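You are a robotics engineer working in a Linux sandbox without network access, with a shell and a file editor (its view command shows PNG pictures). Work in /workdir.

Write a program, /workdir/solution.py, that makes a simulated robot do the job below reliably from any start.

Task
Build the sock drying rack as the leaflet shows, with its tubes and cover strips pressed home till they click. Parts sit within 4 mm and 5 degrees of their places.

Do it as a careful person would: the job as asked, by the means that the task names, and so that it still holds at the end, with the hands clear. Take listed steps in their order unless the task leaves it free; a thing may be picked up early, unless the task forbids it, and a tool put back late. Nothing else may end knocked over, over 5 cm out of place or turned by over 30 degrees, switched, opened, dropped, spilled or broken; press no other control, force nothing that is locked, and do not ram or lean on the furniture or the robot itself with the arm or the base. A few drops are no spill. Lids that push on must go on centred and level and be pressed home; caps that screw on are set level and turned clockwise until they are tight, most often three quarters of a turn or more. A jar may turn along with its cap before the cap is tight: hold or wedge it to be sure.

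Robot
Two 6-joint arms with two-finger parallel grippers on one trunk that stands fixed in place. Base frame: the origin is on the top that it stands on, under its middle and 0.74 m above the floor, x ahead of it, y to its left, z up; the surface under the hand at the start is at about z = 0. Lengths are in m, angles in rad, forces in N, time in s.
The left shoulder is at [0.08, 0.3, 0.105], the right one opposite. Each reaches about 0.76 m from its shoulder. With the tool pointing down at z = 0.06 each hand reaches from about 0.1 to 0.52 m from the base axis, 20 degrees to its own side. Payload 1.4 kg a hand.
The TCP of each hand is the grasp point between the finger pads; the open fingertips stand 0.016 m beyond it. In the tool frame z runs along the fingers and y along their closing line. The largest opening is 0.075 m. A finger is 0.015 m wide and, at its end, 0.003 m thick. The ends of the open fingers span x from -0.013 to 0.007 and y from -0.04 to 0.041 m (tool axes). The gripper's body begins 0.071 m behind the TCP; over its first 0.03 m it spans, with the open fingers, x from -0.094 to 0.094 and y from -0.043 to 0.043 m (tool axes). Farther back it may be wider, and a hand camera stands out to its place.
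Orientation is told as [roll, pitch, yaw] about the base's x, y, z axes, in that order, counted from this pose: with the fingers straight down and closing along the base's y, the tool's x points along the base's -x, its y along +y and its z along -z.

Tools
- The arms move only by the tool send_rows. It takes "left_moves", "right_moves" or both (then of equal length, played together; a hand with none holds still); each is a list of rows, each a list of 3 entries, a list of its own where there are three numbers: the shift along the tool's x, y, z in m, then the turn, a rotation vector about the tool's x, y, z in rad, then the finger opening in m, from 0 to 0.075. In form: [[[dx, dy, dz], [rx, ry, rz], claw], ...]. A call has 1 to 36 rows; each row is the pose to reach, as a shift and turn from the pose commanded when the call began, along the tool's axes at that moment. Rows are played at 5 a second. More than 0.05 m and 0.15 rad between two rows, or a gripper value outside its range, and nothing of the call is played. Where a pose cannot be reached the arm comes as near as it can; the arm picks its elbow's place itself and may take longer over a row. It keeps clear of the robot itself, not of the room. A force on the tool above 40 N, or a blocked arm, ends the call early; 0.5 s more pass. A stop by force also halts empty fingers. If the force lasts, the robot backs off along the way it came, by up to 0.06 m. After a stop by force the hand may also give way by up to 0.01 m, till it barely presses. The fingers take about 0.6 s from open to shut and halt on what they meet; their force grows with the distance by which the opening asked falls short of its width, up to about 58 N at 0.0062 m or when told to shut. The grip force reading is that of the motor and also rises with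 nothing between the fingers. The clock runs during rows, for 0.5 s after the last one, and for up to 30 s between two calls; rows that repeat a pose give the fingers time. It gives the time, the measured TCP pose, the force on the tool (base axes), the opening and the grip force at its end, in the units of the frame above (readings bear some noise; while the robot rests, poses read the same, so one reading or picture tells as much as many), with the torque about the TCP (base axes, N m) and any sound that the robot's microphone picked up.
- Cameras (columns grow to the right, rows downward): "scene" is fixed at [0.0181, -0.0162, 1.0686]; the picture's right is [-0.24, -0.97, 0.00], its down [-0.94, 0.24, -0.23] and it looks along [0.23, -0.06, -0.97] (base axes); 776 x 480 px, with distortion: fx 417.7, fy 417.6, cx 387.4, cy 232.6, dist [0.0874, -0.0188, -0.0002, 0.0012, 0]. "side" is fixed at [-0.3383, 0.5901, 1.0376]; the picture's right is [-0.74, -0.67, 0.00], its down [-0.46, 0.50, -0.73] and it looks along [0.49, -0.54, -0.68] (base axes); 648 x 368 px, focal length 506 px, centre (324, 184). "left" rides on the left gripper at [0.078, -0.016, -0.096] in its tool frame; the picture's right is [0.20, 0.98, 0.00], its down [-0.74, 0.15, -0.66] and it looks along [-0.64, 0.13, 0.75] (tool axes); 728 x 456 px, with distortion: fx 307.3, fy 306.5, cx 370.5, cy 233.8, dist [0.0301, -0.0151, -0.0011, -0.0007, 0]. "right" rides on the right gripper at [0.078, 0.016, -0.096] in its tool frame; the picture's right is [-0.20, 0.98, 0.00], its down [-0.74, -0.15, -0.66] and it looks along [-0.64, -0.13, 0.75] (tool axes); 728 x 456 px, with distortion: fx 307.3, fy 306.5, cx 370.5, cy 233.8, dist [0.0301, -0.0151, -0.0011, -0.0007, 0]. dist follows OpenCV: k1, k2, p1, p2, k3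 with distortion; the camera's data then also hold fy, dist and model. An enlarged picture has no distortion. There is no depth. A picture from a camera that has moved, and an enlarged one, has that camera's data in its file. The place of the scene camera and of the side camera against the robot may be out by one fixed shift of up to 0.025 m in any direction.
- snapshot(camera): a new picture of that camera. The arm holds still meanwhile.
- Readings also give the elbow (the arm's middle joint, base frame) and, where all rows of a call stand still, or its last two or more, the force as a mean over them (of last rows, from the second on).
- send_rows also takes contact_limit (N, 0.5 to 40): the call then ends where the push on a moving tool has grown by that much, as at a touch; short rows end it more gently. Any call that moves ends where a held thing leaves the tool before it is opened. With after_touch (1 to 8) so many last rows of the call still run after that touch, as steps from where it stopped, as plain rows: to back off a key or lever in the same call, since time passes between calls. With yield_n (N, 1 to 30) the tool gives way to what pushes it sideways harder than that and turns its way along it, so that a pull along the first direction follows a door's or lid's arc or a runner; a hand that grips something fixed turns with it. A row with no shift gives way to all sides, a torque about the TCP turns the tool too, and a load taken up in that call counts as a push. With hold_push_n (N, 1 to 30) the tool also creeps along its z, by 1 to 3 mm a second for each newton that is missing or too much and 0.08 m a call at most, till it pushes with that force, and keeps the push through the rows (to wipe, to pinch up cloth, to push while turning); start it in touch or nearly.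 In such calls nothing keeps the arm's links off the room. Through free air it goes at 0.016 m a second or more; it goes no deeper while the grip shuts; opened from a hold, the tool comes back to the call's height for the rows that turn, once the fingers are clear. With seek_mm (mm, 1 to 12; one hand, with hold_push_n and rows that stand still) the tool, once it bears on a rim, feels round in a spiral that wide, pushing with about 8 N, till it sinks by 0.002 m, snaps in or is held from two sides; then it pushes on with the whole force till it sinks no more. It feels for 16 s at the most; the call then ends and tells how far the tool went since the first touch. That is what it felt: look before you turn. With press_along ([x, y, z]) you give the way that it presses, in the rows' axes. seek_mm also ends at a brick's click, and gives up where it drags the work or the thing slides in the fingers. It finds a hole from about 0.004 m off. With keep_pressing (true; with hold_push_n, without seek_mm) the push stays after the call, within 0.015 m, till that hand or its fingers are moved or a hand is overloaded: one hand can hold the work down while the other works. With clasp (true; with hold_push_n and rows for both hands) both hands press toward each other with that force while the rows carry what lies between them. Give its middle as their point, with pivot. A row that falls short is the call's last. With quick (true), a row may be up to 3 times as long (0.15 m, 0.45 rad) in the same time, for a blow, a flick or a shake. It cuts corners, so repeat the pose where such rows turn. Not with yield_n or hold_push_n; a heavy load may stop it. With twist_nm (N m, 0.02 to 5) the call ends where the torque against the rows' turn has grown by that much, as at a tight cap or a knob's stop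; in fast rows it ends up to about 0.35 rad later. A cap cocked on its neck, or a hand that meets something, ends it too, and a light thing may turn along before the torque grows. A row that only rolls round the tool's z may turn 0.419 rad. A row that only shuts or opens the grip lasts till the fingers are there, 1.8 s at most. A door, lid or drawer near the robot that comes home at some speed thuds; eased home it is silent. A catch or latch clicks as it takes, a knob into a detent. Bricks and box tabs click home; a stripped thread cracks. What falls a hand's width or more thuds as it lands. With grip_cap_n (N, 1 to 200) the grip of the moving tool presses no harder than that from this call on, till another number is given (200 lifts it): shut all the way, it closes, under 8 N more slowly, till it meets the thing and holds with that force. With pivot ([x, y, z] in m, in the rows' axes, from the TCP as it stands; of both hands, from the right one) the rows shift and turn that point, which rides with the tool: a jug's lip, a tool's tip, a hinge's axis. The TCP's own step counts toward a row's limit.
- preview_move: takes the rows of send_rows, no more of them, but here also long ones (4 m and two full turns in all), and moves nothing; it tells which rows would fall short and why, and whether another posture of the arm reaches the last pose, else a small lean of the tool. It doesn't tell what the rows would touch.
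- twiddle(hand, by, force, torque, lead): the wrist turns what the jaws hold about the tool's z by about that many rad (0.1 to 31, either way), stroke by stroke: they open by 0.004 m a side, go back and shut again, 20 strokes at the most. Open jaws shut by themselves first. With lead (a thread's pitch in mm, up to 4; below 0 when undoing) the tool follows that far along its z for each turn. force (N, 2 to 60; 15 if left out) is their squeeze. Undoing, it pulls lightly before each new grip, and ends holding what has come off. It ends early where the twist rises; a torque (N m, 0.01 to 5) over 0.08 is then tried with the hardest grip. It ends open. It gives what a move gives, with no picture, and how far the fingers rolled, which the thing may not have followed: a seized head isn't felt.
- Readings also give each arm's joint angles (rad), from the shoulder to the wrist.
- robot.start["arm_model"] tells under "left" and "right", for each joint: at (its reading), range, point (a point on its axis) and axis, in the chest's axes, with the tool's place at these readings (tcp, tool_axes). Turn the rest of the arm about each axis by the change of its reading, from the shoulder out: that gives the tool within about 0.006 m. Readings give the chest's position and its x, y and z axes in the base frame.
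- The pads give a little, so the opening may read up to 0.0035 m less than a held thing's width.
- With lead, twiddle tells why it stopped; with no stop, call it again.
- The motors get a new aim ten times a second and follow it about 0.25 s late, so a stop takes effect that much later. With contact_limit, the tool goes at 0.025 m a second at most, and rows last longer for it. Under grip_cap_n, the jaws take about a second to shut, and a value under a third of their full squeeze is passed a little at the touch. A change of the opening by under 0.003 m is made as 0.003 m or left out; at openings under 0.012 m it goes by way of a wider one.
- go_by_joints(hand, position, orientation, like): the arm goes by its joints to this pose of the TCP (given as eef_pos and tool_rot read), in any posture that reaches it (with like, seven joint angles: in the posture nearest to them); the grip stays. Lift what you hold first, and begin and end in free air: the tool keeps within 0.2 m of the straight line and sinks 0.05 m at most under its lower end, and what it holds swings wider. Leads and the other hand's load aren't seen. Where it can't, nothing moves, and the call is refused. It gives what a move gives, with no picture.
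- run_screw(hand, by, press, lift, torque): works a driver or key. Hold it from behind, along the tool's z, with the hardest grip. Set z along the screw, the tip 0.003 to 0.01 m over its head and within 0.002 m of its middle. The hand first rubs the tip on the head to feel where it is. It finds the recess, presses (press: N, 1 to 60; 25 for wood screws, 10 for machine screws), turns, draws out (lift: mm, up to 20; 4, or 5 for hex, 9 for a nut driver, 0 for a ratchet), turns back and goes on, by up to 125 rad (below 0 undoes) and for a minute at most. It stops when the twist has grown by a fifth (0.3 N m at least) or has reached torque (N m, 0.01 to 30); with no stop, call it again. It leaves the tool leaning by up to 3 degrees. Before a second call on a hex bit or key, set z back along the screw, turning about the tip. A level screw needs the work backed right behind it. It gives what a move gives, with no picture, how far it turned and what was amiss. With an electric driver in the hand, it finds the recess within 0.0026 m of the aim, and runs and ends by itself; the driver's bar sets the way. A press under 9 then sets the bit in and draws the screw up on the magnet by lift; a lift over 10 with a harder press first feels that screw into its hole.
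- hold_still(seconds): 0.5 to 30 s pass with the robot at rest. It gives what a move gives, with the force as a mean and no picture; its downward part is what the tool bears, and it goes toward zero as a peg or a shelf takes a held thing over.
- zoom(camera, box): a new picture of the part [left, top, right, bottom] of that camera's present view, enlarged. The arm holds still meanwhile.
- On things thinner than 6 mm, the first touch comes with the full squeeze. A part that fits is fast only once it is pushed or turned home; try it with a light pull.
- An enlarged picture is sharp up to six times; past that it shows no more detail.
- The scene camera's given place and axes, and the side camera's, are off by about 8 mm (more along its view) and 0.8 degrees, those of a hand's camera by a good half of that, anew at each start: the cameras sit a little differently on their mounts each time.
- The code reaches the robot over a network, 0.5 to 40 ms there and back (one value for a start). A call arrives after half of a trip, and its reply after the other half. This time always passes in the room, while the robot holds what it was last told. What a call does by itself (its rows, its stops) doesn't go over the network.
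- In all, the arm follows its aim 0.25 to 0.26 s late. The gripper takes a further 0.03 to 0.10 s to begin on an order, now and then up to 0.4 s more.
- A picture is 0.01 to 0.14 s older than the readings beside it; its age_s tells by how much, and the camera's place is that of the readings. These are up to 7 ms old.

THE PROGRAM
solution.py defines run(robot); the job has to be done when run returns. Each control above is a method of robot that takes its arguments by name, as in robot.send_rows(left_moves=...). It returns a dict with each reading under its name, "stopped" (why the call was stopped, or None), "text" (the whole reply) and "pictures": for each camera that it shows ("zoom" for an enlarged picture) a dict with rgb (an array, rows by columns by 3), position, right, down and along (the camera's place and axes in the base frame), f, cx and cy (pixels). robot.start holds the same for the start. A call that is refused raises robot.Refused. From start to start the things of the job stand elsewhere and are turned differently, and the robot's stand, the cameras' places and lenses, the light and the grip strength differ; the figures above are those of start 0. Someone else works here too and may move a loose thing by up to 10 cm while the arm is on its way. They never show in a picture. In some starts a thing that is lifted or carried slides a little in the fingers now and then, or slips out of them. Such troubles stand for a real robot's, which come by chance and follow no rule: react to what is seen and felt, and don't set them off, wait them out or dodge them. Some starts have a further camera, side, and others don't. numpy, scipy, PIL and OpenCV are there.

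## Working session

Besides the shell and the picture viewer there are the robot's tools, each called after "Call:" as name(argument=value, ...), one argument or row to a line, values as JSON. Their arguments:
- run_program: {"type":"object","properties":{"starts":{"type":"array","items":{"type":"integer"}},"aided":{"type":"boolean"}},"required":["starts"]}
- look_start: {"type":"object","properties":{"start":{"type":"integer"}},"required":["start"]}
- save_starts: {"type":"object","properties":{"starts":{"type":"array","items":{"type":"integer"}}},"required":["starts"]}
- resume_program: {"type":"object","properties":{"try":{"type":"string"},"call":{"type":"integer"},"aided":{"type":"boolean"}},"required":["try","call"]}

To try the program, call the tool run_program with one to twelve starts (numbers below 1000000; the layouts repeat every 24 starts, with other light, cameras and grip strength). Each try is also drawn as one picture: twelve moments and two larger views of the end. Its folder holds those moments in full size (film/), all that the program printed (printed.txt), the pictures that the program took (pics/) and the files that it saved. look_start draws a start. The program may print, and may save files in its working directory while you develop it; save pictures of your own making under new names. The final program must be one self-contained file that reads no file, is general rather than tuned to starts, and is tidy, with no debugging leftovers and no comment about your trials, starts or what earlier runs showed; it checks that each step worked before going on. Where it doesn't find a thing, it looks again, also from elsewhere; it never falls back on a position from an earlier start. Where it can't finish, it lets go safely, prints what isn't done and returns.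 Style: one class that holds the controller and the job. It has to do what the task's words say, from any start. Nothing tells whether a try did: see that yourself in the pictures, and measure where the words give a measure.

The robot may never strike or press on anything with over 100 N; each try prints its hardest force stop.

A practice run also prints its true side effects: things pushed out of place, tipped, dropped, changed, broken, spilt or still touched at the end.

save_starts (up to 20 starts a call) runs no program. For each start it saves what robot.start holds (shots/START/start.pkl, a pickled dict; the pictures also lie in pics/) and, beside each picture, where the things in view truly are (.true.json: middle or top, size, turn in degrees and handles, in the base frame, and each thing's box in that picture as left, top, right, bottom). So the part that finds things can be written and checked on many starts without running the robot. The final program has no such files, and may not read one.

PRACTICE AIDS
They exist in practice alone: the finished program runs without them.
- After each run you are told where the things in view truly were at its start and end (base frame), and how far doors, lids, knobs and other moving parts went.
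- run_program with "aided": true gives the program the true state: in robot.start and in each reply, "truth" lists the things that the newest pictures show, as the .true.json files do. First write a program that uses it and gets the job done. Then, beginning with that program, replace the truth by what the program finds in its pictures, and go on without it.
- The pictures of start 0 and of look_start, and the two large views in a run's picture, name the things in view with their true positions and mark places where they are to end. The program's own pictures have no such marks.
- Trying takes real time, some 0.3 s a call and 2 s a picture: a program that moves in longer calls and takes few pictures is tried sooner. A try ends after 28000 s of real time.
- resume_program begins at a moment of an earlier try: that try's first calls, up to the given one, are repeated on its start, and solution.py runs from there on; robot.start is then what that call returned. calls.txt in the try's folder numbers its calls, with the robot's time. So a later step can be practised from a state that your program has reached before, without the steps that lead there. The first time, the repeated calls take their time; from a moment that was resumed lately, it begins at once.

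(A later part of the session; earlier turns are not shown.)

```bash
cd /workdir && cat src/main.py
```

```text
# ---------------------------------------------------------------- the job

BAR_PATTERNS = {"base": (GREY, 0.01, 0.28, 0.21), "rail": (TEAL, 0.03, 0.215, 0.022),
                "strip": (YELLOW, 0.008, 0.215, 0.02), "rest": (WHITE, 0.024, 0.262, 0.009, NOTCHES),
                "holder": (WOOD, 0.022, 0.23, 0.062), "rod": (WHITE, 0.01, 0.262, 0.009),
                "tube": (GREY, 0.008, 0.16, 0.014)}
LYING = {"tube": [shifted((-TUBE_LENGTH / 2, 0, TUBE_R)) @ turned(1, np.pi / 2) @ turned(2, np.pi / 2)],
         "rail": [np.eye(4)] + [shifted((0, s * 0.026, 0.016)) @ turned(0, s * 1.73) for s in (-1, 1)],
         "rod": [shifted(0.007 * UP)],
         "strip": [np.eye(4), shifted((0, STRIP_TOP / 2, HALF_WIDTH)) @ turned(0, np.pi / 2)]}
LAYING = {**LYING, "strip": [np.eye(4), shifted(0.012 * UP) @ turned(0, 0.9)]}  # one on edge is left to tip over
FIXTURES = "holder", "rest"
PARKING_YAWS = (2.3, 1.1, 0.0)
SHAKE = FRICTION * (1, 1, -1, 1, 1, 1)
PRESS_SPOTS = {"tube": [(0, 0, TUBE_LENGTH)], "strip": [(x, 0, STRIP_TOP) for x in (0, -0.08, 0.08, 0)]}
MOST_STEPS, MOST_FAILURES = 70, 8  # in all, and with one part
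LEAST_SHARE = 0.62  # of a thing's outline that has to show for it to count as found
DETOUR = 4  # the cost of laying a part down to take it anew
SURVEYING = (-1.7, -0.7, 0.7, 0.7, -0.7, -1.9), (1.7, 1.0, 2.4, 1.45, 0.7, 1.9)  # ranges of postures
WATCHING = (-2.2, -0.8, 0.6, -0.3, -1.25, -1.95), (2.2, 1.2, 2.6, 1.48, 1.25, 1.95)
WIDEST_TURN = 2.0  # rad within one call, whose rotation vectors must stay well under half a turn


def play_of(thing, shift, turn):
    """How a resting thing may differ from where it is believed to be, given its looseness sideways."""
    if not thing.parent:
        upright = thing.local[2, :3] ** 2
        return spread(shift * (1 - upright) + 0.05, turn * upright + 0.02) + thing.astray * spread(0.5, (2, 0.3, 0.3))
    if thing.kind == "tube":
        return spread((shift / 2, shift / 2, 0.3), (1, 1, 0.01))
    if thing.kind == "rod":
        return spread((2 * shift, shift, 0.3), (0.01, 0.1, turn))
    return spread((shift, shift, 0.3), (0.3, 0.1, turn))


def skidding(bar, shift, turn):
    """Limits, in a lying bar's own axes, for it to skid across and swing round by so many millimetres and degrees."""
    return {"y": shift, "yaw": turn} if abs(where(bar)[2, 2]) > 0.7 else {"z": shift, "pitch": turn}


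def doubt_of_guess(thing):
    """By how many millimetres and degrees a thing may be off the place that its colour suggests."""
    if thing.kind in ("base", "holder"):
        return {"x": 33, "y": 30, "yaw": 15}
    if thing.kind != "tube":
        return {"x": 33, **skidding(thing, 9, 5)}
    if thing.parent:
        return {}
    return {"x": 12, "y": 12} if thing.local[2, 2] > 0.5 else {"x": 15, "z": 45, "pitch": 7}


def core_of(thing):
    """Points along the inside of a thing."""
    return apply(where(thing), HANDLING.get(thing.kind, HANDLING["spot"]).beads[:, :3])


def poses_of(things):
    return [(thing, thing.local, thing.parent, thing.seat) for thing in things]


def restore(poses):
    for thing, local, parent, seat in poses:
        thing.local, thing.parent, thing.seat = local, parent, seat


def allow_for_sag(arm, sag):
    """Changes by how much the motors' aim is set off from the postures asked, leaving the present aim as it is."""
    arm.command, arm.sag = arm.command + sag - arm.sag, sag


def misplacement(part, pose):
    """How far a part's mating ends are from where they would be in a pose."""
    ends = HANDLING[part.kind].ends
    return apply(where(part), ends) - apply(pose, ends)


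class RackBuilder:
    """Looks at the kit, calibrates the arms on it and puts the parts in one after the other."""

    def __init__(self, robot):
        self.robot = robot
        self.troubles = RuntimeError, ValueError, robot.Refused
        self.rng = np.random.default_rng(0)
        self.arms = [make_arm(hand, robot.start) for hand in ARM_FOOT]
        self.scene = make_thing("scene", camera_pose(robot.start["pictures"]["scene"]), play=spread((8, 8, 20), 0.8))
        for camera in [self.scene] + [arm.camera for arm in self.arms]:
            camera.table = table_colour(robot.start["pictures"][camera.kind])
            camera.view = make_view(robot.start["pictures"][camera.kind], camera)
        self.body, self.room = make_thing("body", np.eye(4)), make_thing("room", np.eye(4))
        self.kit = make_kit()
        self.base = self.kit[0]
        self.seats = make_seats(self.base)
        self.things = []  # all whose place is known
        self.part, self.seat = self.base, None  # the part in work, and where it is going
        self.outset = None  # the view from above before the work begins
        self.in_vain = []  # where the fingers have shut on nothing
        self.table = None  # two corners of the area that things were seen to stand on

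    # ------------------------------------------------------------ moving

    def hear(self, reply):
        for arm in self.arms:
            if arm.hand + "_eef_pos" in reply:
                read_arm(arm, reply)
        self.part.clicks += len(re.findall(r"heard.*(snap|click)", reply["text"]))
        return reply

    def play(self, arm, postures, opening=None):
        """Sends the arm through the postures, one a row where the steps are short enough."""
        arm.opening = arm.opening if opening is None else opening
        if headroom(np.array(postures)).min() < -0.2:
            raise RuntimeError("a pose is out of reach")
        arm.watching = False
        postures = [arm.command, *np.clip(postures, Q_LOW + arm.sag, Q_HIGH + arm.sag)]
        path = np.array(sum(map(paced, postures, postures[1:]), []))
        while len(path):
            moves = twist(inv(link_frames(arm.command - arm.sag)[6]) @ link_frames(path[:36] - arm.sag)[:, 6])
            moves = moves[np.maximum.accumulate(np.linalg.norm(moves[:, 3:], axis=1)) < WIDEST_TURN]
            rows = [[move[:3].tolist(), move[3:].tolist(), float(arm.opening)] for move in moves]
            reply = self.hear(self.robot.send_rows(**{arm.hand + "_moves": rows}))
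            short = re.search(r"out of reach.*?row (\d+).*", reply["text"])
            if reply["stopped"] or short:
                for halted in self.arms if reply["stopped"] else [arm]:
                    halted.command, halted.sag, halted.in_step = halted.q, 0, False
                self.get_in_step(arm)
                raise RuntimeError(reply["stopped"] or short[0])
            arm.command, path = path[len(rows) - 1], path[len(rows):]
            if arm.load and not arm.opening and not self.grips(arm, arm.load):
                raise RuntimeError(f"the {arm.load.kind} has slipped out of the fingers")
        return reply

    def get_in_step(self, arm):
        """Rows count from the commanded pose, which is uncertain after a stop; this sets it anew."""
        if not arm.in_step:
            T = shifted(ARM_FOOT[arm.hand]) @ link_frames(arm.q)[6]
            turn = Rotation.from_matrix((T @ TOOL_DOWN)[:3, :3]).as_euler("xyz")
            with contextlib.suppress(self.robot.Refused):
                reply = self.robot.go_by_joints(hand=arm.hand, position=T[:3, 3].tolist(), orientation=turn.tolist(),
                                                like=arm.readings)
                arm.command, arm.sag, arm.in_step = arm.q, 0, True
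                self.hear(reply)

    def shake(self, arm, q, size):
        """Shakes the joints out of their friction, ever less."""
        swings = [q + SHAKE * swing * (-1) ** i for i, swing in enumerate(np.linspace(size, 0.7, 8))]
        self.play(arm, paced(arm.command, q, 0.012) + list(np.repeat(swings, 2, axis=0)) + [q])

    def settle(self, arm, q, tries=1):
        """Brings the free arm to rest at q, and allows in this place for what it sags off its aim."""
        for _ in range(tries):
            self.shake(arm, q, 1.6)
            allow_for_sag(arm, np.clip(arm.sag + 0.6 * (arm.q - q), -FRICTION, FRICTION))
            miss = twist(inv(link_frames(q)[6]) @ link_frames(arm.q)[6])
            if np.linalg.norm(miss / spread(1.5, 0.6)) < 1:
                break

    def glide(self, arm, T, step=0.012, within=np.inf):
        """Moves the tool straight to T, each joint's aim leading by its friction."""
        here = where(arm.tool)
        move = twist(inv(here) @ T)
        count = 2 + int(max(np.linalg.norm(move[:3]) / step, np.linalg.norm(move[3:]) / 0.06))
        pivot = inv(self.grasp_of(arm))[:3, 3] if arm.load and T[2, 3] < here[2, 3] else (0, 0, 0)
        path = easy_posture(arm, here @ untwist(np.outer(np.linspace(0, 1, count + 1)[1:], move)), pivot)
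        lead = FRICTION * np.tanh(np.diff([arm.q, *path], axis=0) * count / 0.004)
        reply = self.play(arm, list(path + lead) + [path[-1] + lead[-1]])
        for _ in range(3):
            if np.linalg.norm((where(arm.tool) - T)[:3, 3]) > within:
                lead = np.clip(arm.command - path[-1] + 0.8 * (path[-1] - arm.q), -2 * FRICTION, 2 * FRICTION)
                reply = self.play(arm, [path[-1] + lead] * 2)
        return reply

    def other(self, arm):
        return self.arms[arm is self.arms[0]]

    def obstacles(self, arm, but=None):
        things = [thing for thing in self.things if thing not in (arm.load, but)]
        return surroundings([self.body, self.room] + things, self.other(arm))

    def space_for(self, arm):
        """A function that gives the arm's clearance in any postures, with what it holds now."""
        obstacles = self.obstacles(arm)
        load = arm.load and load_beads(arm.load.kind, self.grasp_of(arm))
        gap = arm.gap if arm.load else arm.opening
        return lambda q: np.min([clearance(arm, q, gap, load, obstacles), guard_clearance(arm, q) - 0.01,
                                 (outreach(q) - 0.02) / 2], 0)

    def travel(self, arm, goal):
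        """Goes to a posture by a way that keeps clear of everything."""
        self.get_in_step(arm)
        route = headroom(goal) > 0 and find_route(arm.q, goal, self.space_for(arm), self.rng)
        if not route:
            raise RuntimeError("there is no free way for the arm")
        allow_for_sag(arm, USUAL_SAG)
        route[0], step = arm.command, 0.03 if arm.load else 0.04
        self.play(arm, sum((paced(a, b, step) for a, b in zip(route, route[1:])), []) + [goal] * 2)

    def park(self, arm, yaw=PARKING_YAWS[0]):
        """Swings the arm aside; with a part in the hand, it waits over the place where it took that."""
        goal = arm.lifted if arm.load else np.array([yaw * np.sign(ARM_FOOT[arm.hand][1]), 0.15, 0.95, 1.4, 0, 0])
        if span(arm.command, goal) > 0.01:
            self.travel(arm, goal)

    def park_both(self, yaw=PARKING_YAWS[0]):
        first, second = sorted(self.arms, key=lambda arm: not arm.watching)
        with contextlib.suppress(RuntimeError):
            self.park(first, yaw)
        self.park(second, yaw)
        self.park(first, yaw)

    def rise(self, arm, height):
        """Takes the hand straight up toward a height, as far as it reaches."""
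        poses = shifted(np.linspace(0, max(height - where(arm.tool)[2, 3], 0) * UP, 20)) @ where(arm.tool)
        reached = np.minimum.accumulate(headroom(easy_posture(arm, poses))) > -0.05
        self.glide(arm, poses[max(reached.sum() - 1, 0)], 0.015)

    # ------------------------------------------------------------ looking

    def snapshot(self, camera):
        camera.view = make_view(self.hear(self.robot.snapshot(camera=camera.kind))["pictures"][camera.kind], camera)
        return camera.view

    def close_up(self, camera, things, margin=0.015):
        """An enlarged view of some things."""
        size = camera.view.size
        pixels = np.clip(project(camera.view, extent(things, margin))[0], 0, size)
        half = np.clip((np.ptp(pixels, axis=0) / size).max(), 1 / 6, 1) * size / 2
        middle = np.clip((pixels.min(0) + pixels.max(0)) / 2, half, size - half)
        box = np.clip([middle - half, middle + half], 0, size).ravel().tolist()
        return make_view(self.hear(self.robot.zoom(camera=camera.kind, box=box))["pictures"]["zoom"], camera)

    def limbs(self):
        return [self.body] + [thing for arm in self.arms for thing in [*arm.links.values(), *arm.fingers]]

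    def occluders(self):
        return self.things + self.limbs()

    def of_kind(self, *kinds):
        return [thing for thing in self.things if thing.kind in kinds]

    def group_of(self, carrier):
        """A thing with all that it carries."""
        return [thing for thing in self.kit if carrier in lineage(thing)]

    def lose(self, thing):
        """Forgets where a thing is."""
        group = self.group_of(thing)
        self.things = [other for other in self.things if other not in group]
        put(thing, where(thing), None, None)
        thing.seat, thing.clicks, thing.astray = None, 0, thing.kind in LYING

    def guesses(self, thing, view):
        """Yields places where a thing may be. One that went astray may have fallen over, or onto the rack."""
        colour, height, *bars = BAR_PATTERNS[thing.kind]
        if thing.astray:
            yield from filter(None, self.free_seats(thing.kind) + [thing.origin])
        if thing.kind == "tube":
            view = changes(view, self.outset) if view.camera is self.scene else view
            yield from (make_thing("seat", shifted((x, y, 0))) for x, y in match_posts(view, self.limbs()))
        former, poses = heading_of(thing.local), LYING[thing.kind] if thing.astray else [np.eye(4)]
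        for level in (0, RAIL_LEVEL + RAIL_TOP)[:1 + thing.astray]:
            for x, y, heading in match_bars(view, self.limbs(), colour, level + height, *bars):
                place = shifted((x, y, level)) @ turned(2, heading + np.pi * np.round((former - heading) / np.pi))
                if not level or covers(self.base, (x, y, 0)):
                    yield from (make_thing("seat", place @ pose) for pose in poses)

    def try_out(self, thing, camera, free):
        """Fits a thing to a close-up of its guessed place; tells how well that bears it out, and gives the view."""
        group = self.group_of(thing)
        view = self.close_up(camera, group, 0.035)
        eye = where(camera)[:3, 3]
        align([view], group, thing, self.occluders(), 3, **doubt_of_guess(thing))
        if thing.astray and not thing.parent:
            fit_edges([view], group, free, self.occluders() + group)
            rest_on(thing, self.things + [self.room], eye)
        fit = fit_edges([view], group, free, self.occluders() + group, 12)
        share, count = support(fit, group)
        vague = not thing.astray and camera not in free and np.diag(covariance_of(fit, thing))[:2].max() > 1e-6
        core = core_of(thing)
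        known = np.isfinite(cast(self.of_kind(thing.kind), eye, core)[0]).mean() > 0.6
        in_body = thing.astray and distance_to(obstacles_of([self.body]), core[None], 0)[0] < 0.001
< truncated lines 283-517 >
...nd(kind) if not part.seat]
        take = np.array([self.efforts(part, part) for part in parts]) + how.awkward
        give = np.array([self.efforts(parts[0], seat) for seat in seats])
        direct = np.minimum((take[:, None] + give).min((2, 3)), 1e3)
        cramped = [min(np.linalg.norm(where(seat)[:2, 3] - foot[:2]) for foot in ARM_FOOT.values()) for seat in seats]
        urgency = direct + 10 * ramp(np.array(cramped), 0.25, 0.05)  # what will hem an arm in comes last
        urgency -= 100 * np.array([[part.astray or part.parent is self.base] for part in parts])
        i, j = min(zip(*linear_sum_assignment(direct)), key=lambda pair: urgency[pair])
        options = [(take[i] + give[j], seats[j])]
        for spot in self.bare_spots(parts[i]) if direct[i, j] > 2 * DETOUR else ():
            via = self.efforts(parts[i], spot)
            options.append((take[i] + via + (via + give[j] + how.awkward).min(initial=100) + DETOUR, spot))
        costs, seat = min(options, key=lambda option: option[0].min())
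        side, grasp = np.unravel_index(costs.argmin(), costs.shape)
        return self.arms[side], parts[i], how.grasps[grasp], seat

    def destination(self, arm):
        """Where a part goes that is still held after a mishap: the oftener it failed, the sooner back down."""
        part = arm.load
        seats, spares = self.free_seats(part.kind), [part.origin] + self.bare_spots(part)
        costs = [self.visits(arm, part, seat, self.grasp_of(arm)[None])[0][0]
                 + (seat in spares) * 20 * (1.7 - arm.failures) for seat in seats + spares]
        return (seats + spares)[np.argmin(costs)]

    # ------------------------------------------------------------ handling parts

    def grasp_of(self, arm):
        return inv(where(arm.load)) @ where(arm.tool)

    def grips(self, arm, part):
        sideways = abs(where(part)[:3, 2] @ where(arm.tool)[:3, 1]) > 0.7
        return -0.004 < arm.gap - HANDLING[part.kind].widths[int(sideways)] < 0.003

    def take_hold(self, arm, part, grasp):
        """Notes that the part rides on the grip, a frame at the TCP whose x runs along the part."""
        x, _, z = np.ptp(HANDLING[part.kind].ends, axis=0) @ grasp[:3, :3]
        arm.load, arm.failures = part, 0
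        arm.held_at = arm.grip.local = turned(1, np.arctan2(-z, x))
        put(part, where(arm.tool) @ inv(grasp), arm.grip, None)

    def set_down(self, part, seat):
        """Notes that the part rests in a place."""
        put(part, where(seat), seat.parent and lineage(seat)[-1], play_of(part, 2, 1) + spread((0, 0, 2), (0, 1, 0)))
        part.seat = seat if seat in self.seats.get(part.kind, ()) else None

    def opening_for(self, arm, part, T):
        """The opening that leaves the fingers at T most room between a part, perhaps askew, and its neighbours."""
        q, obstacles = posture(arm, T)[None], obstacles_of([self.body] + self.things)
        gaps = HANDLING[part.kind].opening + np.arange(0, 0.029, 0.004)
        room = np.concatenate([distance_to(obstacles, *arm_beads(arm, q, gap)) for gap in gaps])
        return gaps[np.argmax(np.minimum(room, 0.008) - 0.1 * gaps)]

    def pick(self, arm, part, grasp):
        turn = self.best_turn(arm, part, part, grasp)
        arm.opening = self.opening_for(arm, part, where(part) @ turn @ grasp)
        ready = easy_posture(arm, stations(part.kind, where(part) @ turn @ grasp)[0])
        self.travel(arm, ready)
        self.settle(arm, ready)
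        part.play, expected = play_of(part, 2, 1) + part.astray * spread(2, 1), where(part)
        fit = self.look(arm, [part], [part], None if part.parent or part.kind == "tube" else part)
        if self.gone(fit, [part]) or np.abs(misplacement(part, expected)).max() > 0.01:
            raise RuntimeError(f"the {part.kind} is no longer where it was")
        self.glide(arm, where(part) @ turn @ grasp, within=0.002)
        miss = twist(inv(where(part) @ turn @ grasp) @ where(arm.tool))
        self.play(arm, [arm.q] * 3, 0)
        part.origin = make_thing("seat", part.local, part.parent)
        if not self.grips(arm, part):
            self.in_vain.append(core_of(part).mean(0))
            self.lose(part)
            raise RuntimeError(f"the fingers missed the {part.kind}")
        self.take_hold(arm, part, grasp @ untwist(miss * (1, 0, 1, 0, 1, 0)))
        above = stations(part.kind, where(arm.tool))[3]
        arm.lifted = easy_posture(arm, above)
        self.glide(arm, above)

    def look_at_work(self, arm, seat, sliding=None):
        """Looks at the part in work together with its seat and what bears that."""
        bearers = lineage(seat)[1:]
        around = self.group_of(bearers[-1]) if bearers else []
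        for thing in bearers:
            thing.local = thing.seat.local if thing.seat else levelled(thing.local)
            thing.play = play_of(thing, 0.3, 0.2) if thing.parent else play_of(thing, 1.5, 0.7)
        loose = bearers + [self.part] * (arm.load is None and not self.part.clicks)
        fit = self.look(arm, loose, around + [self.part], sliding)
        if self.gone(fit, around) or self.gone(fit, [self.part]):
            raise RuntimeError(f"the {self.part.kind} or its seat is not where it should be")

    def line_up(self, arm, seat, turn):
        """Brings the held part to hover exactly over its seat."""
        part = arm.load
        self.look_at_work(arm, seat, arm.grip)
        for attempt in range(6):
            hover = shifted((HANDLING[part.kind].depth + HOVER) * UP) @ where(seat) @ turn
            self.settle(arm, easy_posture(arm, hover @ self.grasp_of(arm), inv(self.grasp_of(arm))[:3, 3]))
            self.look_at_work(arm, seat, arm.grip)
            off = np.linalg.norm(misplacement(part, where(seat) @ turn)[:, :2], axis=1).max()
            if off < (0.0008 if part.kind == "strip" else 0.0012) + 0.0001 * attempt or not seat.parent:
                break

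    def press(self, arm, T, point, force):
        q = posture(arm, T)
        slant = SLANTS[press_costs(arm, q[None]).argmin()]
        aim = np.clip(q + press_offset(arm, q, point, force, slant), Q_LOW, Q_HIGH)
        return self.play(arm, paced(arm.command, aim, 0.008) + [aim] * 2)

    def press_home(self, arm, part, T, point):
        """Presses ever harder till the part clicks, then eases off."""
        for force in PRESSES:
            if not part.clicks and (arm.load is None or self.grips(arm, part)):
                with contextlib.suppress(RuntimeError):
                    self.press(arm, T, point, force)
        self.play(arm, paced(arm.command, posture(arm, T), 0.015))

    def insert(self, arm, seat, turn):
        """Lowers the lined-up part, with a wiggle if it catches on a rim, and tells whether it went in."""
        part, depth = arm.load, HANDLING[arm.load.kind].depth
        T = where(seat) @ turn @ self.grasp_of(arm)
        rest = max(depth - 0.01, 0)
        entered = shifted(rest * UP) @ T

        def height():
            return misplacement(part, where(seat) @ turn)[:, 2].max()

        self.glide(arm, entered, 0.006)
        if height() > rest + 0.004:
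            self.shake(arm, posture(arm, shifted(((where(arm.tool) - T)[2, 3] - 0.003) * UP) @ T), 1.5)
            self.press(arm, entered, entered[:3, 3], 6)
            if height() > rest + 0.006:
                return False
        self.glide(arm, T, 0.006)
        self.press(arm, T, T[:3, 3], 6)
        if not part.clicks:
            self.look_at_work(arm, seat)
        aside = np.abs(misplacement(part, where(seat) @ turn).mean(0)[:2]).max()
        return part.clicks or not seat.parent or (height() < max(depth - 0.0075, 0.0045) and aside < 0.005)

    def draw_out(self, arm, seat, turn):
        """Lifts a part that seems to have missed its seat. If the rack comes along, it is set back down instead."""
        rack, T, depth = self.group_of(self.base), where(arm.tool), HANDLING[arm.load.kind].depth
        engaged = seat.parent is self.base and misplacement(arm.load, where(seat) @ turn)[:, 2].min() < depth - 0.005
        self.glide(arm, shifted((depth + 0.01) * UP) @ T)
        stuck = engaged and self.gone(self.look(arm, [self.base], rack), rack)
        if stuck:
            self.glide(arm, T, 0.006)
        return not stuck

    def release(self, arm, seat):
        """Lets go of the held part in a seat and takes the hand away."""
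        part = arm.load
        self.play(arm, paced(arm.command, arm.q, 0.015))
        self.play(arm, [arm.q] * 2, HANDLING[part.kind].opening)
        self.set_down(part, seat)
        arm.load = None
        self.glide(arm, stations(part.kind, where(arm.tool))[0])

    def place(self, arm, seat):
        part = arm.load
        turn = self.best_turn(arm, part, seat, self.grasp_of(arm))
        self.travel(arm, easy_posture(arm, stations(part.kind, where(seat) @ turn @ self.grasp_of(arm))[3]))
        self.post_watcher(arm, seat)
        for _ in range(3):
            self.line_up(arm, seat, turn)
            if self.insert(arm, seat, turn) or not self.draw_out(arm, seat, turn):
                break
        else:
            raise RuntimeError(f"the {part.kind} does not go in")
        if seat in self.seats["tube"]:
            self.press_home(arm, part, where(seat) @ turn @ self.grasp_of(arm), where(seat)[:3, 3])
        self.release(arm, seat)
        if not part.clicks:
            self.look_at_work(arm, seat)
        if seat in self.seats["rail"]:
            cover = self.seats["strip"][self.seats["rail"].index(seat)]
            put(cover, where(part) @ shifted(RAIL_TOP * UP), part, None)

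    def press_with_fingertips(self, part):
        """Presses on a seated part, at one spot after the other, till it clicks."""
        how = HANDLING["spot"]
        for spot in PRESS_SPOTS[part.kind]:
            point = apply(where(part), spot)
            visits = [best_visits(arm, "spot", shifted(point), how.grasps, self.obstacles(arm, part), True)
                      for arm in self.arms]
            costs = np.array([cost + how.awkward for cost, _ in visits])
            if part.clicks or np.isinf(costs.min()):
                continue
            costs += self.rng.uniform(0, part.failures, costs.shape)
            side, grasp = np.unravel_index(costs.argmin(), costs.shape)
            arm, touch = self.arms[side], visits[side][1][grasp] @ how.grasps[grasp]
            self.park(self.other(arm))
            arm.opening = 0
            self.travel(arm, easy_posture(arm, stations("spot", shifted(point) @ touch)[3]))
            self.look_at_work(arm, part.seat)
            point = apply(where(part), spot)
            _, T, hover, above = stations("spot", shifted(point) @ touch)
            self.settle(arm, posture(arm, hover), 3)
            self.glide(arm, T, 0.006)
            self.press_home(arm, part, T, point)
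            self.glide(arm, above)
        if not part.clicks:
            raise RuntimeError(f"the {part.kind} does not click")

    # ------------------------------------------------------------ the whole job

    def recover(self, arm):
        """After a mishap: finds out whether the hand still holds its part, and takes it out of the work."""
        part, arm.in_step = arm.load, False
        arm.failures += 1
        if part and part.clicks:
            self.release(arm, self.seat)
        elif part:
            self.hear(self.robot.hold_still(seconds=1))
            if not self.grips(arm, part):
                arm.load = None
                self.lose(part)
        if self.space_for(arm)(arm.q[None])[0] < 0.03:
            self.play(arm, [arm.q] * 2, None if arm.load else min(arm.gap + 0.015, max(arm.opening, 0.042)))
            self.rise(arm, where(arm.tool)[2, 3] + 0.05)
        if arm.load and arm.failures > 3:
            self.put_back(arm)

    def unfinished(self):
        """The parts that are not home yet, in the leaflet's order."""
        return [part for kind in self.seats for part in self.kit
                if part.kind == kind and not (part.seat and (part.clicks or kind not in PRESS_SPOTS))]

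    def advance(self):
        """Takes the next step."""
        kind = self.unfinished()[0].kind
        waiting = [part for part in self.unfinished() if part.kind == kind and part.seat]
        loaded = [arm for arm in self.arms if arm.load]
        if loaded:
            self.seat = self.destination(loaded[0])
            self.place(loaded[0], self.seat)
        elif waiting:
            self.part = waiting[0]
            self.press_with_fingertips(self.part)
        else:
            arm, self.part, grasp, self.seat = self.choose(kind)
            self.pick(arm, self.part, grasp)
            self.place(arm, self.seat)

    def prepare(self):
        """Finds the kit and calibrates the arms on it."""
        for arm in self.arms:
            self.rise(arm, 0.3)
        self.survey()
        if self.base in self.missing():
            raise RuntimeError("the base is nowhere to be seen")
        for arm in self.arms:
            self.calibrate(arm)
        self.body.local = shifted(np.mean([arm.errors[12:15] for arm in self.arms], 0))
        corners = extent([self.body] + self.of_kind("base", "rail", "strip", *FIXTURES))[:, :2]
        self.outset, self.table = self.snapshot(self.scene), (corners.min(0), corners.max(0))

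    def assemble(self):
        for _ in range(MOST_STEPS):
            try:
                if not self.outset:
                    self.prepare()
                self.inspect()
                if not self.unfinished():
                    return
                self.advance()
            except self.troubles as trouble:
                print(trouble)
                self.part.failures += 1
                for arm in self.arms:
                    with contextlib.suppress(*self.troubles):
                        self.recover(arm)
                if self.part.failures >= MOST_FAILURES:
                    return

    def put_back(self, arm):
        """Sets the held part down where it was taken from, or on the bare table."""
        for seat in [arm.load.origin] + self.bare_spots(arm.load):
            with contextlib.suppress(*self.troubles):
                if arm.load:
                    grasp = self.grasp_of(arm)
                    T = where(seat) @ self.best_turn(arm, arm.load, seat, grasp) @ grasp
                    self.travel(arm, easy_posture(arm, stations(arm.load.kind, T)[3]))
                    self.settle(arm, posture(arm, stations(arm.load.kind, T)[2]), 3)
                    self.glide(arm, T, 0.006)
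                    self.release(arm, seat)

    def build(self):
        self.assemble()
        for arm in self.arms:
            if arm.load:
                self.put_back(arm)
        with contextlib.suppress(*self.troubles):
            self.park_both()
        if self.unfinished():
            print("Not done:", ", ".join(part.kind for part in self.unfinished()))


def run(robot):
    RackBuilder(robot).build()
```

```bash
cd /workdir && sed -n 280,520p src/main.py
```

```text
        core = core_of(thing)
        known = np.isfinite(cast(self.of_kind(thing.kind), eye, core)[0]).mean() > 0.6
        in_body = thing.astray and distance_to(obstacles_of([self.body]), core[None], 0)[0] < 0.001
        misses = sum(np.linalg.norm(core.mean(0) - spot) < 0.015 for spot in self.in_vain)
        share = min(share, LEAST_SHARE + (share - LEAST_SHARE) / 2 ** misses)
        return 0 if count < 40 or vague or known or in_body else share, view

    def locate(self, thing, camera):
        """Looks for a thing with a camera, and returns the close-up that shows it."""
        group, results = self.group_of(thing), []
        free = group + [camera] * (not self.things)
        unfitted = poses_of(free)
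        for place in self.guesses(thing, camera.view):
            self.set_down(thing, place)
            for part in group:
                part.play = play_of(part, 3, 1.5) if part is thing else play_of(part, 0.5, 0.3)
            share, view = self.try_out(thing, camera, free)
            results.append((share, view, poses_of(free)))
            restore(unfitted)
            if share > 0.8 and not thing.astray:
                break
        _, view, poses = max(results + [(LEAST_SHARE, None, unfitted)], key=lambda result: result[0])
        restore(poses)
        self.things += group * bool(view)
        return view

    def missing(self):
        return [thing for thing in self.kit if thing.parent is None and thing not in self.things]

    def survey(self):
        """Looks from above for all things whose place is unknown, with the arms out of the way in one way after
        the other. The first time, this also corrects the scene camera's pose."""
        for yaw in PARKING_YAWS:
            if not self.missing():
                break
            self.park_both(yaw)
            self.snapshot(self.scene)
            views = [view for thing in self.missing() for view in [self.locate(thing, self.scene)] if view]
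            if self.of_kind("base") and not self.of_kind("leaflet"):
                fit_edges(views, self.things, self.things + [self.scene], self.occluders(), 12)
                self.things.append(make_thing("leaflet", leaflet_pose(self.scene.view, where(self.base)[:3, 3])))

    def search(self, thing):
        """Looks for a thing with the hands' cameras, around where it was last known to be."""
        for arm in [arm for arm in self.arms if not arm.load] * 2:
            spots = np.clip(self.rng.normal(where(thing)[:3, 3], 0.15, (12, 3)), (0.15, -0.6, 0), (0.6, 0.6, 0))
            postures = self.viewpoints(arm, WATCHING, spots, 6, 0.9)
            if len(postures):
                self.park(self.other(arm))
                self.travel(arm, postures[link_frames(postures)[:, 6, 2, 3].argmax()])
                self.look(arm)
                if self.locate(thing, arm.camera):
                    return self.park(arm)
        raise RuntimeError(f"a {thing.kind} is nowhere to be seen")

    def inspect(self):
        """Checks from above that all things are where they are believed to be, and finds those that are not."""
        self.park_both()
        self.base.local, self.base.play = levelled(self.base.local), play_of(self.base, 0.01, 0.01)
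        glance = fit_edges([self.snapshot(self.scene)], self.things, [self.base], self.occluders(), 2)
        for carrier in [thing for thing in self.kit if thing.parent is None and thing in self.things]:
            group = [thing for thing in self.group_of(carrier) if thing.kind not in FIXTURES]
            if carrier.kind in FIXTURES and self.gone(glance, group):
                self.lose(carrier)
                self.things += [] if self.locate(carrier, self.scene) else self.group_of(carrier)
            if carrier is self.base or any(self.gone(glance, [thing]) for thing in group):
                free = [thing for thing in group if not self.is_fixed(thing)]
                for thing in free:
                    thing.play = play_of(thing, 2, 1) if thing is carrier else play_of(thing, 1, 0.5)
                fit = fit_edges([self.close_up(self.scene, group)], group, free, self.occluders())
                for thing in free:
                    if thing in self.things and self.gone(fit, self.group_of(thing)):
                        self.lose(thing)
        self.survey()
        due = self.unfinished()
        needed = [self.base] + [lineage(part)[-1] for part in due if part.kind == due[0].kind]
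        for thing in self.missing():
            if thing in needed:
                self.search(thing)
        for part in self.kit:
            if part.seat and not self.is_fixed(part) and np.abs(misplacement(part, where(part.seat))).max() > 0.003:
                part.seat = None
                part.failures += 1

    def is_fixed(self, part):
        """Whether a part has clicked in or bears others."""
        later = list(itertools.dropwhile(part.kind.__ne__, self.seats))[1:]
        return bool(part.seat) and (part.clicks > 0 or any(other.seat for other in self.of_kind(*later)))

    def gone(self, fit, things):
        """Whether the things should show in a fit's pictures but do so in none."""
        shares = [share for share, count in (support(fit, things, view.camera) for view in fit.views) if count > 20]
        return bool(shares) and max(shares) < 0.5

    def look(self, arm, loose=(), subject=None, sliding=None):
        """Fits the tool, its load and the loose things to the hand's picture, and to close-ups of some things
        from above and from the other hand if that is watching."""
        arms = [arm] + [other for other in self.arms if other.watching]
        views = [self.snapshot(arm.camera)]
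        if subject:
            views += [self.close_up(camera, subject) for camera in [self.scene] + [other.camera for other in arms[1:]]]
        for looking in arms:
            known = min(len(looking.sightings), 5)
            looking.tool.play = spread((12, 7, 5, 4, 3, 2)[known], (3.5, 2, 1.2, 0.9, 0.7, 0.5)[known])
        marks = self.things if len(arm.sightings) > 2 or subject else self.of_kind("base", "rail", "strip")
        free, occluders = [looking.tool for looking in arms] + list(loose), self.occluders()
        if arm.load:
            arm.grip.local = arm.held_at
            free.append(arm.grip)
        believed = poses_of(thing for thing in free if thing is not sliding)
        fit = fit_edges(views, marks, free, occluders, 9 if len(arm.sightings) > 3 else 14)
        fitted, part = poses_of(free), arm.load or sliding
        if sliding and self.has_slid(views, arm, sliding):
            restore(believed)
            held_at, rival = arm.grip.local, fit_edges(views, marks, free, occluders)
            if agreement(rival, part) > agreement(fit, part) + 3:
                arm.held_at, fit = held_at, rival
            else:
                restore(fitted)
        for looking in arms:
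            self.learn(looking, fit)
        return fit

    def has_slid(self, views, arm, thing):
        """Searches farther than a fit reaches, for a part that has slid in the fingers or on the table."""
        part, across = (arm.load, {"z": 12, "pitch": 15}) if arm.load else (thing, skidding(thing, 12, 5))
        lengthwise = {"x": 40 if part.kind == "tube" else 110}
        return any([align(views, [part], thing, self.occluders(), 1, **limits) for limits in (across, lengthwise)])

    def learn(self, arm, fit):
        """Improves the arm's calibration by where a fit has shown its tool to be."""
        share, count = support(fit, [thing for thing in self.things if thing is not arm.load], arm.camera)
        covariance = covariance_of(fit, arm.tool)
        if share > 0.65 and count > 40 and np.all(np.diag(covariance) < (0.4 * arm.tool.play) ** 2):
            arm.sightings.append((arm.q, where(arm.tool), covariance))
            arm.errors = fit_arm_errors(arm.hand, arm.sightings)
        reckoned = true_frames(arm.hand, arm.errors, arm.q)[6]
        arm.bias = inv(reckoned) @ where(arm.tool) if share > 0.5 else np.eye(4)
        arm.tool.local = reckoned @ arm.bias

    def viewpoints(self, arm, ranges, points, least, distance):
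        """Free postures in which the hand's camera sees at least so many of the points within that distance."""
        q = self.rng.uniform(*ranges, (30000, 6))
        eyes = true_frames(arm.hand, arm.errors, q)[:, 6] @ arm.camera.local
        x, y, z = np.moveaxis((points - eyes[:, None, :3, 3]) @ eyes[:, :3, :3], -1, 0)
        seen = (np.abs(x) < z) & (y > -0.62 * z) & (y < 0.5 * np.abs(x) - 0.15 * z)
        seen &= x * x + y * y + z * z < distance ** 2
        q = np.vstack([q[(seen.sum(1) >= least) & (eyes[:, 2, 3] > 0.15)][:800], arm.q])
        apart = distance_to(self.obstacles(arm), *arm_beads(arm, q, arm.opening))
        return q[:-1][((apart > (0.045 if arm.sightings else 0.06)) & (self.space_for(arm)(q) > 0.02))[:-1]]

    def post_watcher(self, arm, seat):
        """Brings the other hand to where its camera sees the held part and its seat from the side."""
        watcher, beads = self.other(arm), HANDLING[arm.load.kind].beads[:, :3]
        points = np.vstack([apply(where(thing), beads) for thing in (arm.load, seat)])
        points = points[points[:, 2] < points[:, 2].min() + 0.13]
        watcher.opening = 0.075
        for least in (len(points), len(points) // 2, len(points) // 4):
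            q = self.viewpoints(watcher, WATCHING, points, least, 0.8)
            if len(q) > 5:
                break
        eyes = (true_frames(watcher.hand, watcher.errors, q)[:, 6] @ watcher.camera.local)[:, :3, 3]
        sight = eyes - points.mean(0)
        merit = (0.1 + np.abs(unit(sight) @ where(arm.tool)[:3, 1])) / (0.4 + np.linalg.norm(sight, axis=1))
        best = np.argsort(-merit)[:50]
        screens = [thing for thing in self.things if thing is not arm.load] + [*arm.links.values(), *arm.fingers]
        shown = [np.mean(cast(screens, eye, points)[0] > np.linalg.norm(points - eye, axis=1) - 0.02)
                 for eye in eyes[best]]
        q, watcher.watching = q[best[np.argsort(-merit[best] * np.square(shown))]], False
        while len(q) and not watcher.watching:
            with contextlib.suppress(RuntimeError):
                self.travel(watcher, q[0])
                watcher.watching = True
            q = q[span(watcher.q, q) < span(watcher.q, q[0]) - 0.05]

    def calibrate(self, arm):
        """Learns from the fingers' outlines where the camera sits on the hand, and from the kit the arm's errors."""
        mount, views = arm.camera.local, [arm.camera.view]
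        marks = [apply(where(self.base), (x, y, SOCKET_TOP)) for x, y in SOCKETS]
        marks += [apply(where(bar), (x, 0, 0.02)) for bar in self.of_kind("rail", "strip") for x in (-0.07, 0.07)]
        for least, distance in ((5, 0.5), (4, 0.55), (3, 0.6), (3, 0.7)):
            choices = self.viewpoints(arm, SURVEYING, np.array(marks), least, distance)
            if len(choices) > 25:
                break
        for _ in range(min(10, len(choices))):
            novelty = np.min([span(choices, q) for q, _, _ in arm.sightings] or [-span(choices, choices.mean(0))], 0)
            self.travel(arm, choices[novelty.argmax()])
            choices = np.delete(choices, novelty.argmax(), 0)
            if len(views) < 4:
                views.append(self.snapshot(arm.camera))
                arm.camera.local = mount
                fit_edges(views, arm.fingers, [arm.camera], arm.fingers, 12)
            self.look(arm)
            if len(arm.sightings) == 5:
                break
        self.park(arm)

    # ------------------------------------------------------------ choosing

    def visits(self, arm, part, place, grasps):
        """Costs and turns of the best visits by each grasp, to the part or to a seat for it. Over the table, a held
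        part may be let go a little early. After a failure, chance has a say in the choice."""
        pose = shifted(0.005 * UP * bool(arm.load and not place.parent)) @ where(place)
        costs, turns = best_visits(arm, part.kind, pose, grasps, self.obstacles(arm, part), place is not part)
        return costs + self.rng.uniform(0, 2 * part.failures, len(costs)), turns

    def efforts(self, part, place):
        """What it costs each arm, by each grasp, to take a part where it is or to put it into a seat."""
        return np.array([self.visits(arm, part, place, HANDLING[part.kind].grasps)[0] for arm in self.arms])

    def best_turn(self, arm, part, place, grasp):
        cost, turn = self.visits(arm, part, place, grasp[None])
        if np.isinf(cost[0]):
            raise RuntimeError("the place is out of reach")
        return turn[0]

    def free_seats(self, kind):
        return [seat for seat in self.seats[kind] if not any(part.seat is seat for part in self.kit)]

    def bare_spots(self, part):
        """Some places on the bare table where a part can be laid down; what rolls is not, unless it has fallen."""
        if part.kind in ("tube", "rod") and not part.astray:
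            return []
        poses = shifted(self.rng.uniform((0.12, -0.6, 0), (0.48, 0.6, 0), (800, 3)))
        lying = self.rng.choice(LAYING[part.kind][:None if part.astray else 1], len(poses))
        poses = poses @ turned(2, self.rng.uniform(0, np.pi, len(poses))) @ lying
        beads = load_beads(part.kind, inv(poses))
        obstacles = obstacles_of([self.body] + [thing for thing in self.things if thing is not part])
        free = distance_to(obstacles, beads[..., :3], beads[..., 3]) > 0.03
        on_top = np.all((beads[..., :2] > self.table[0]) & (beads[..., :2] < self.table[1]), axis=(1, 2))
        poses = poses[free & on_top & is_bare(self.scene.view, beads).all(1)]
        return [make_thing("seat", pose) for pose in poses[:12 + 6 * part.failures]]

    def choose(self, kind):
        """The next part of a kind to move: with which arm, by which grasp, and where to.
        If no grasp suits both its place and its seat, it is first laid down somewhere handier."""
        how, seats = HANDLING[kind], self.free_seats(kind)
        parts = [part for part in self.of_kind(kind) if not part.seat]
        take = np.array([self.efforts(part, part) for part in parts]) + how.awkward
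        give = np.array([self.efforts(parts[0], seat) for seat in seats])
        direct = np.minimum((take[:, None] + give).min((2, 3)), 1e3)
```

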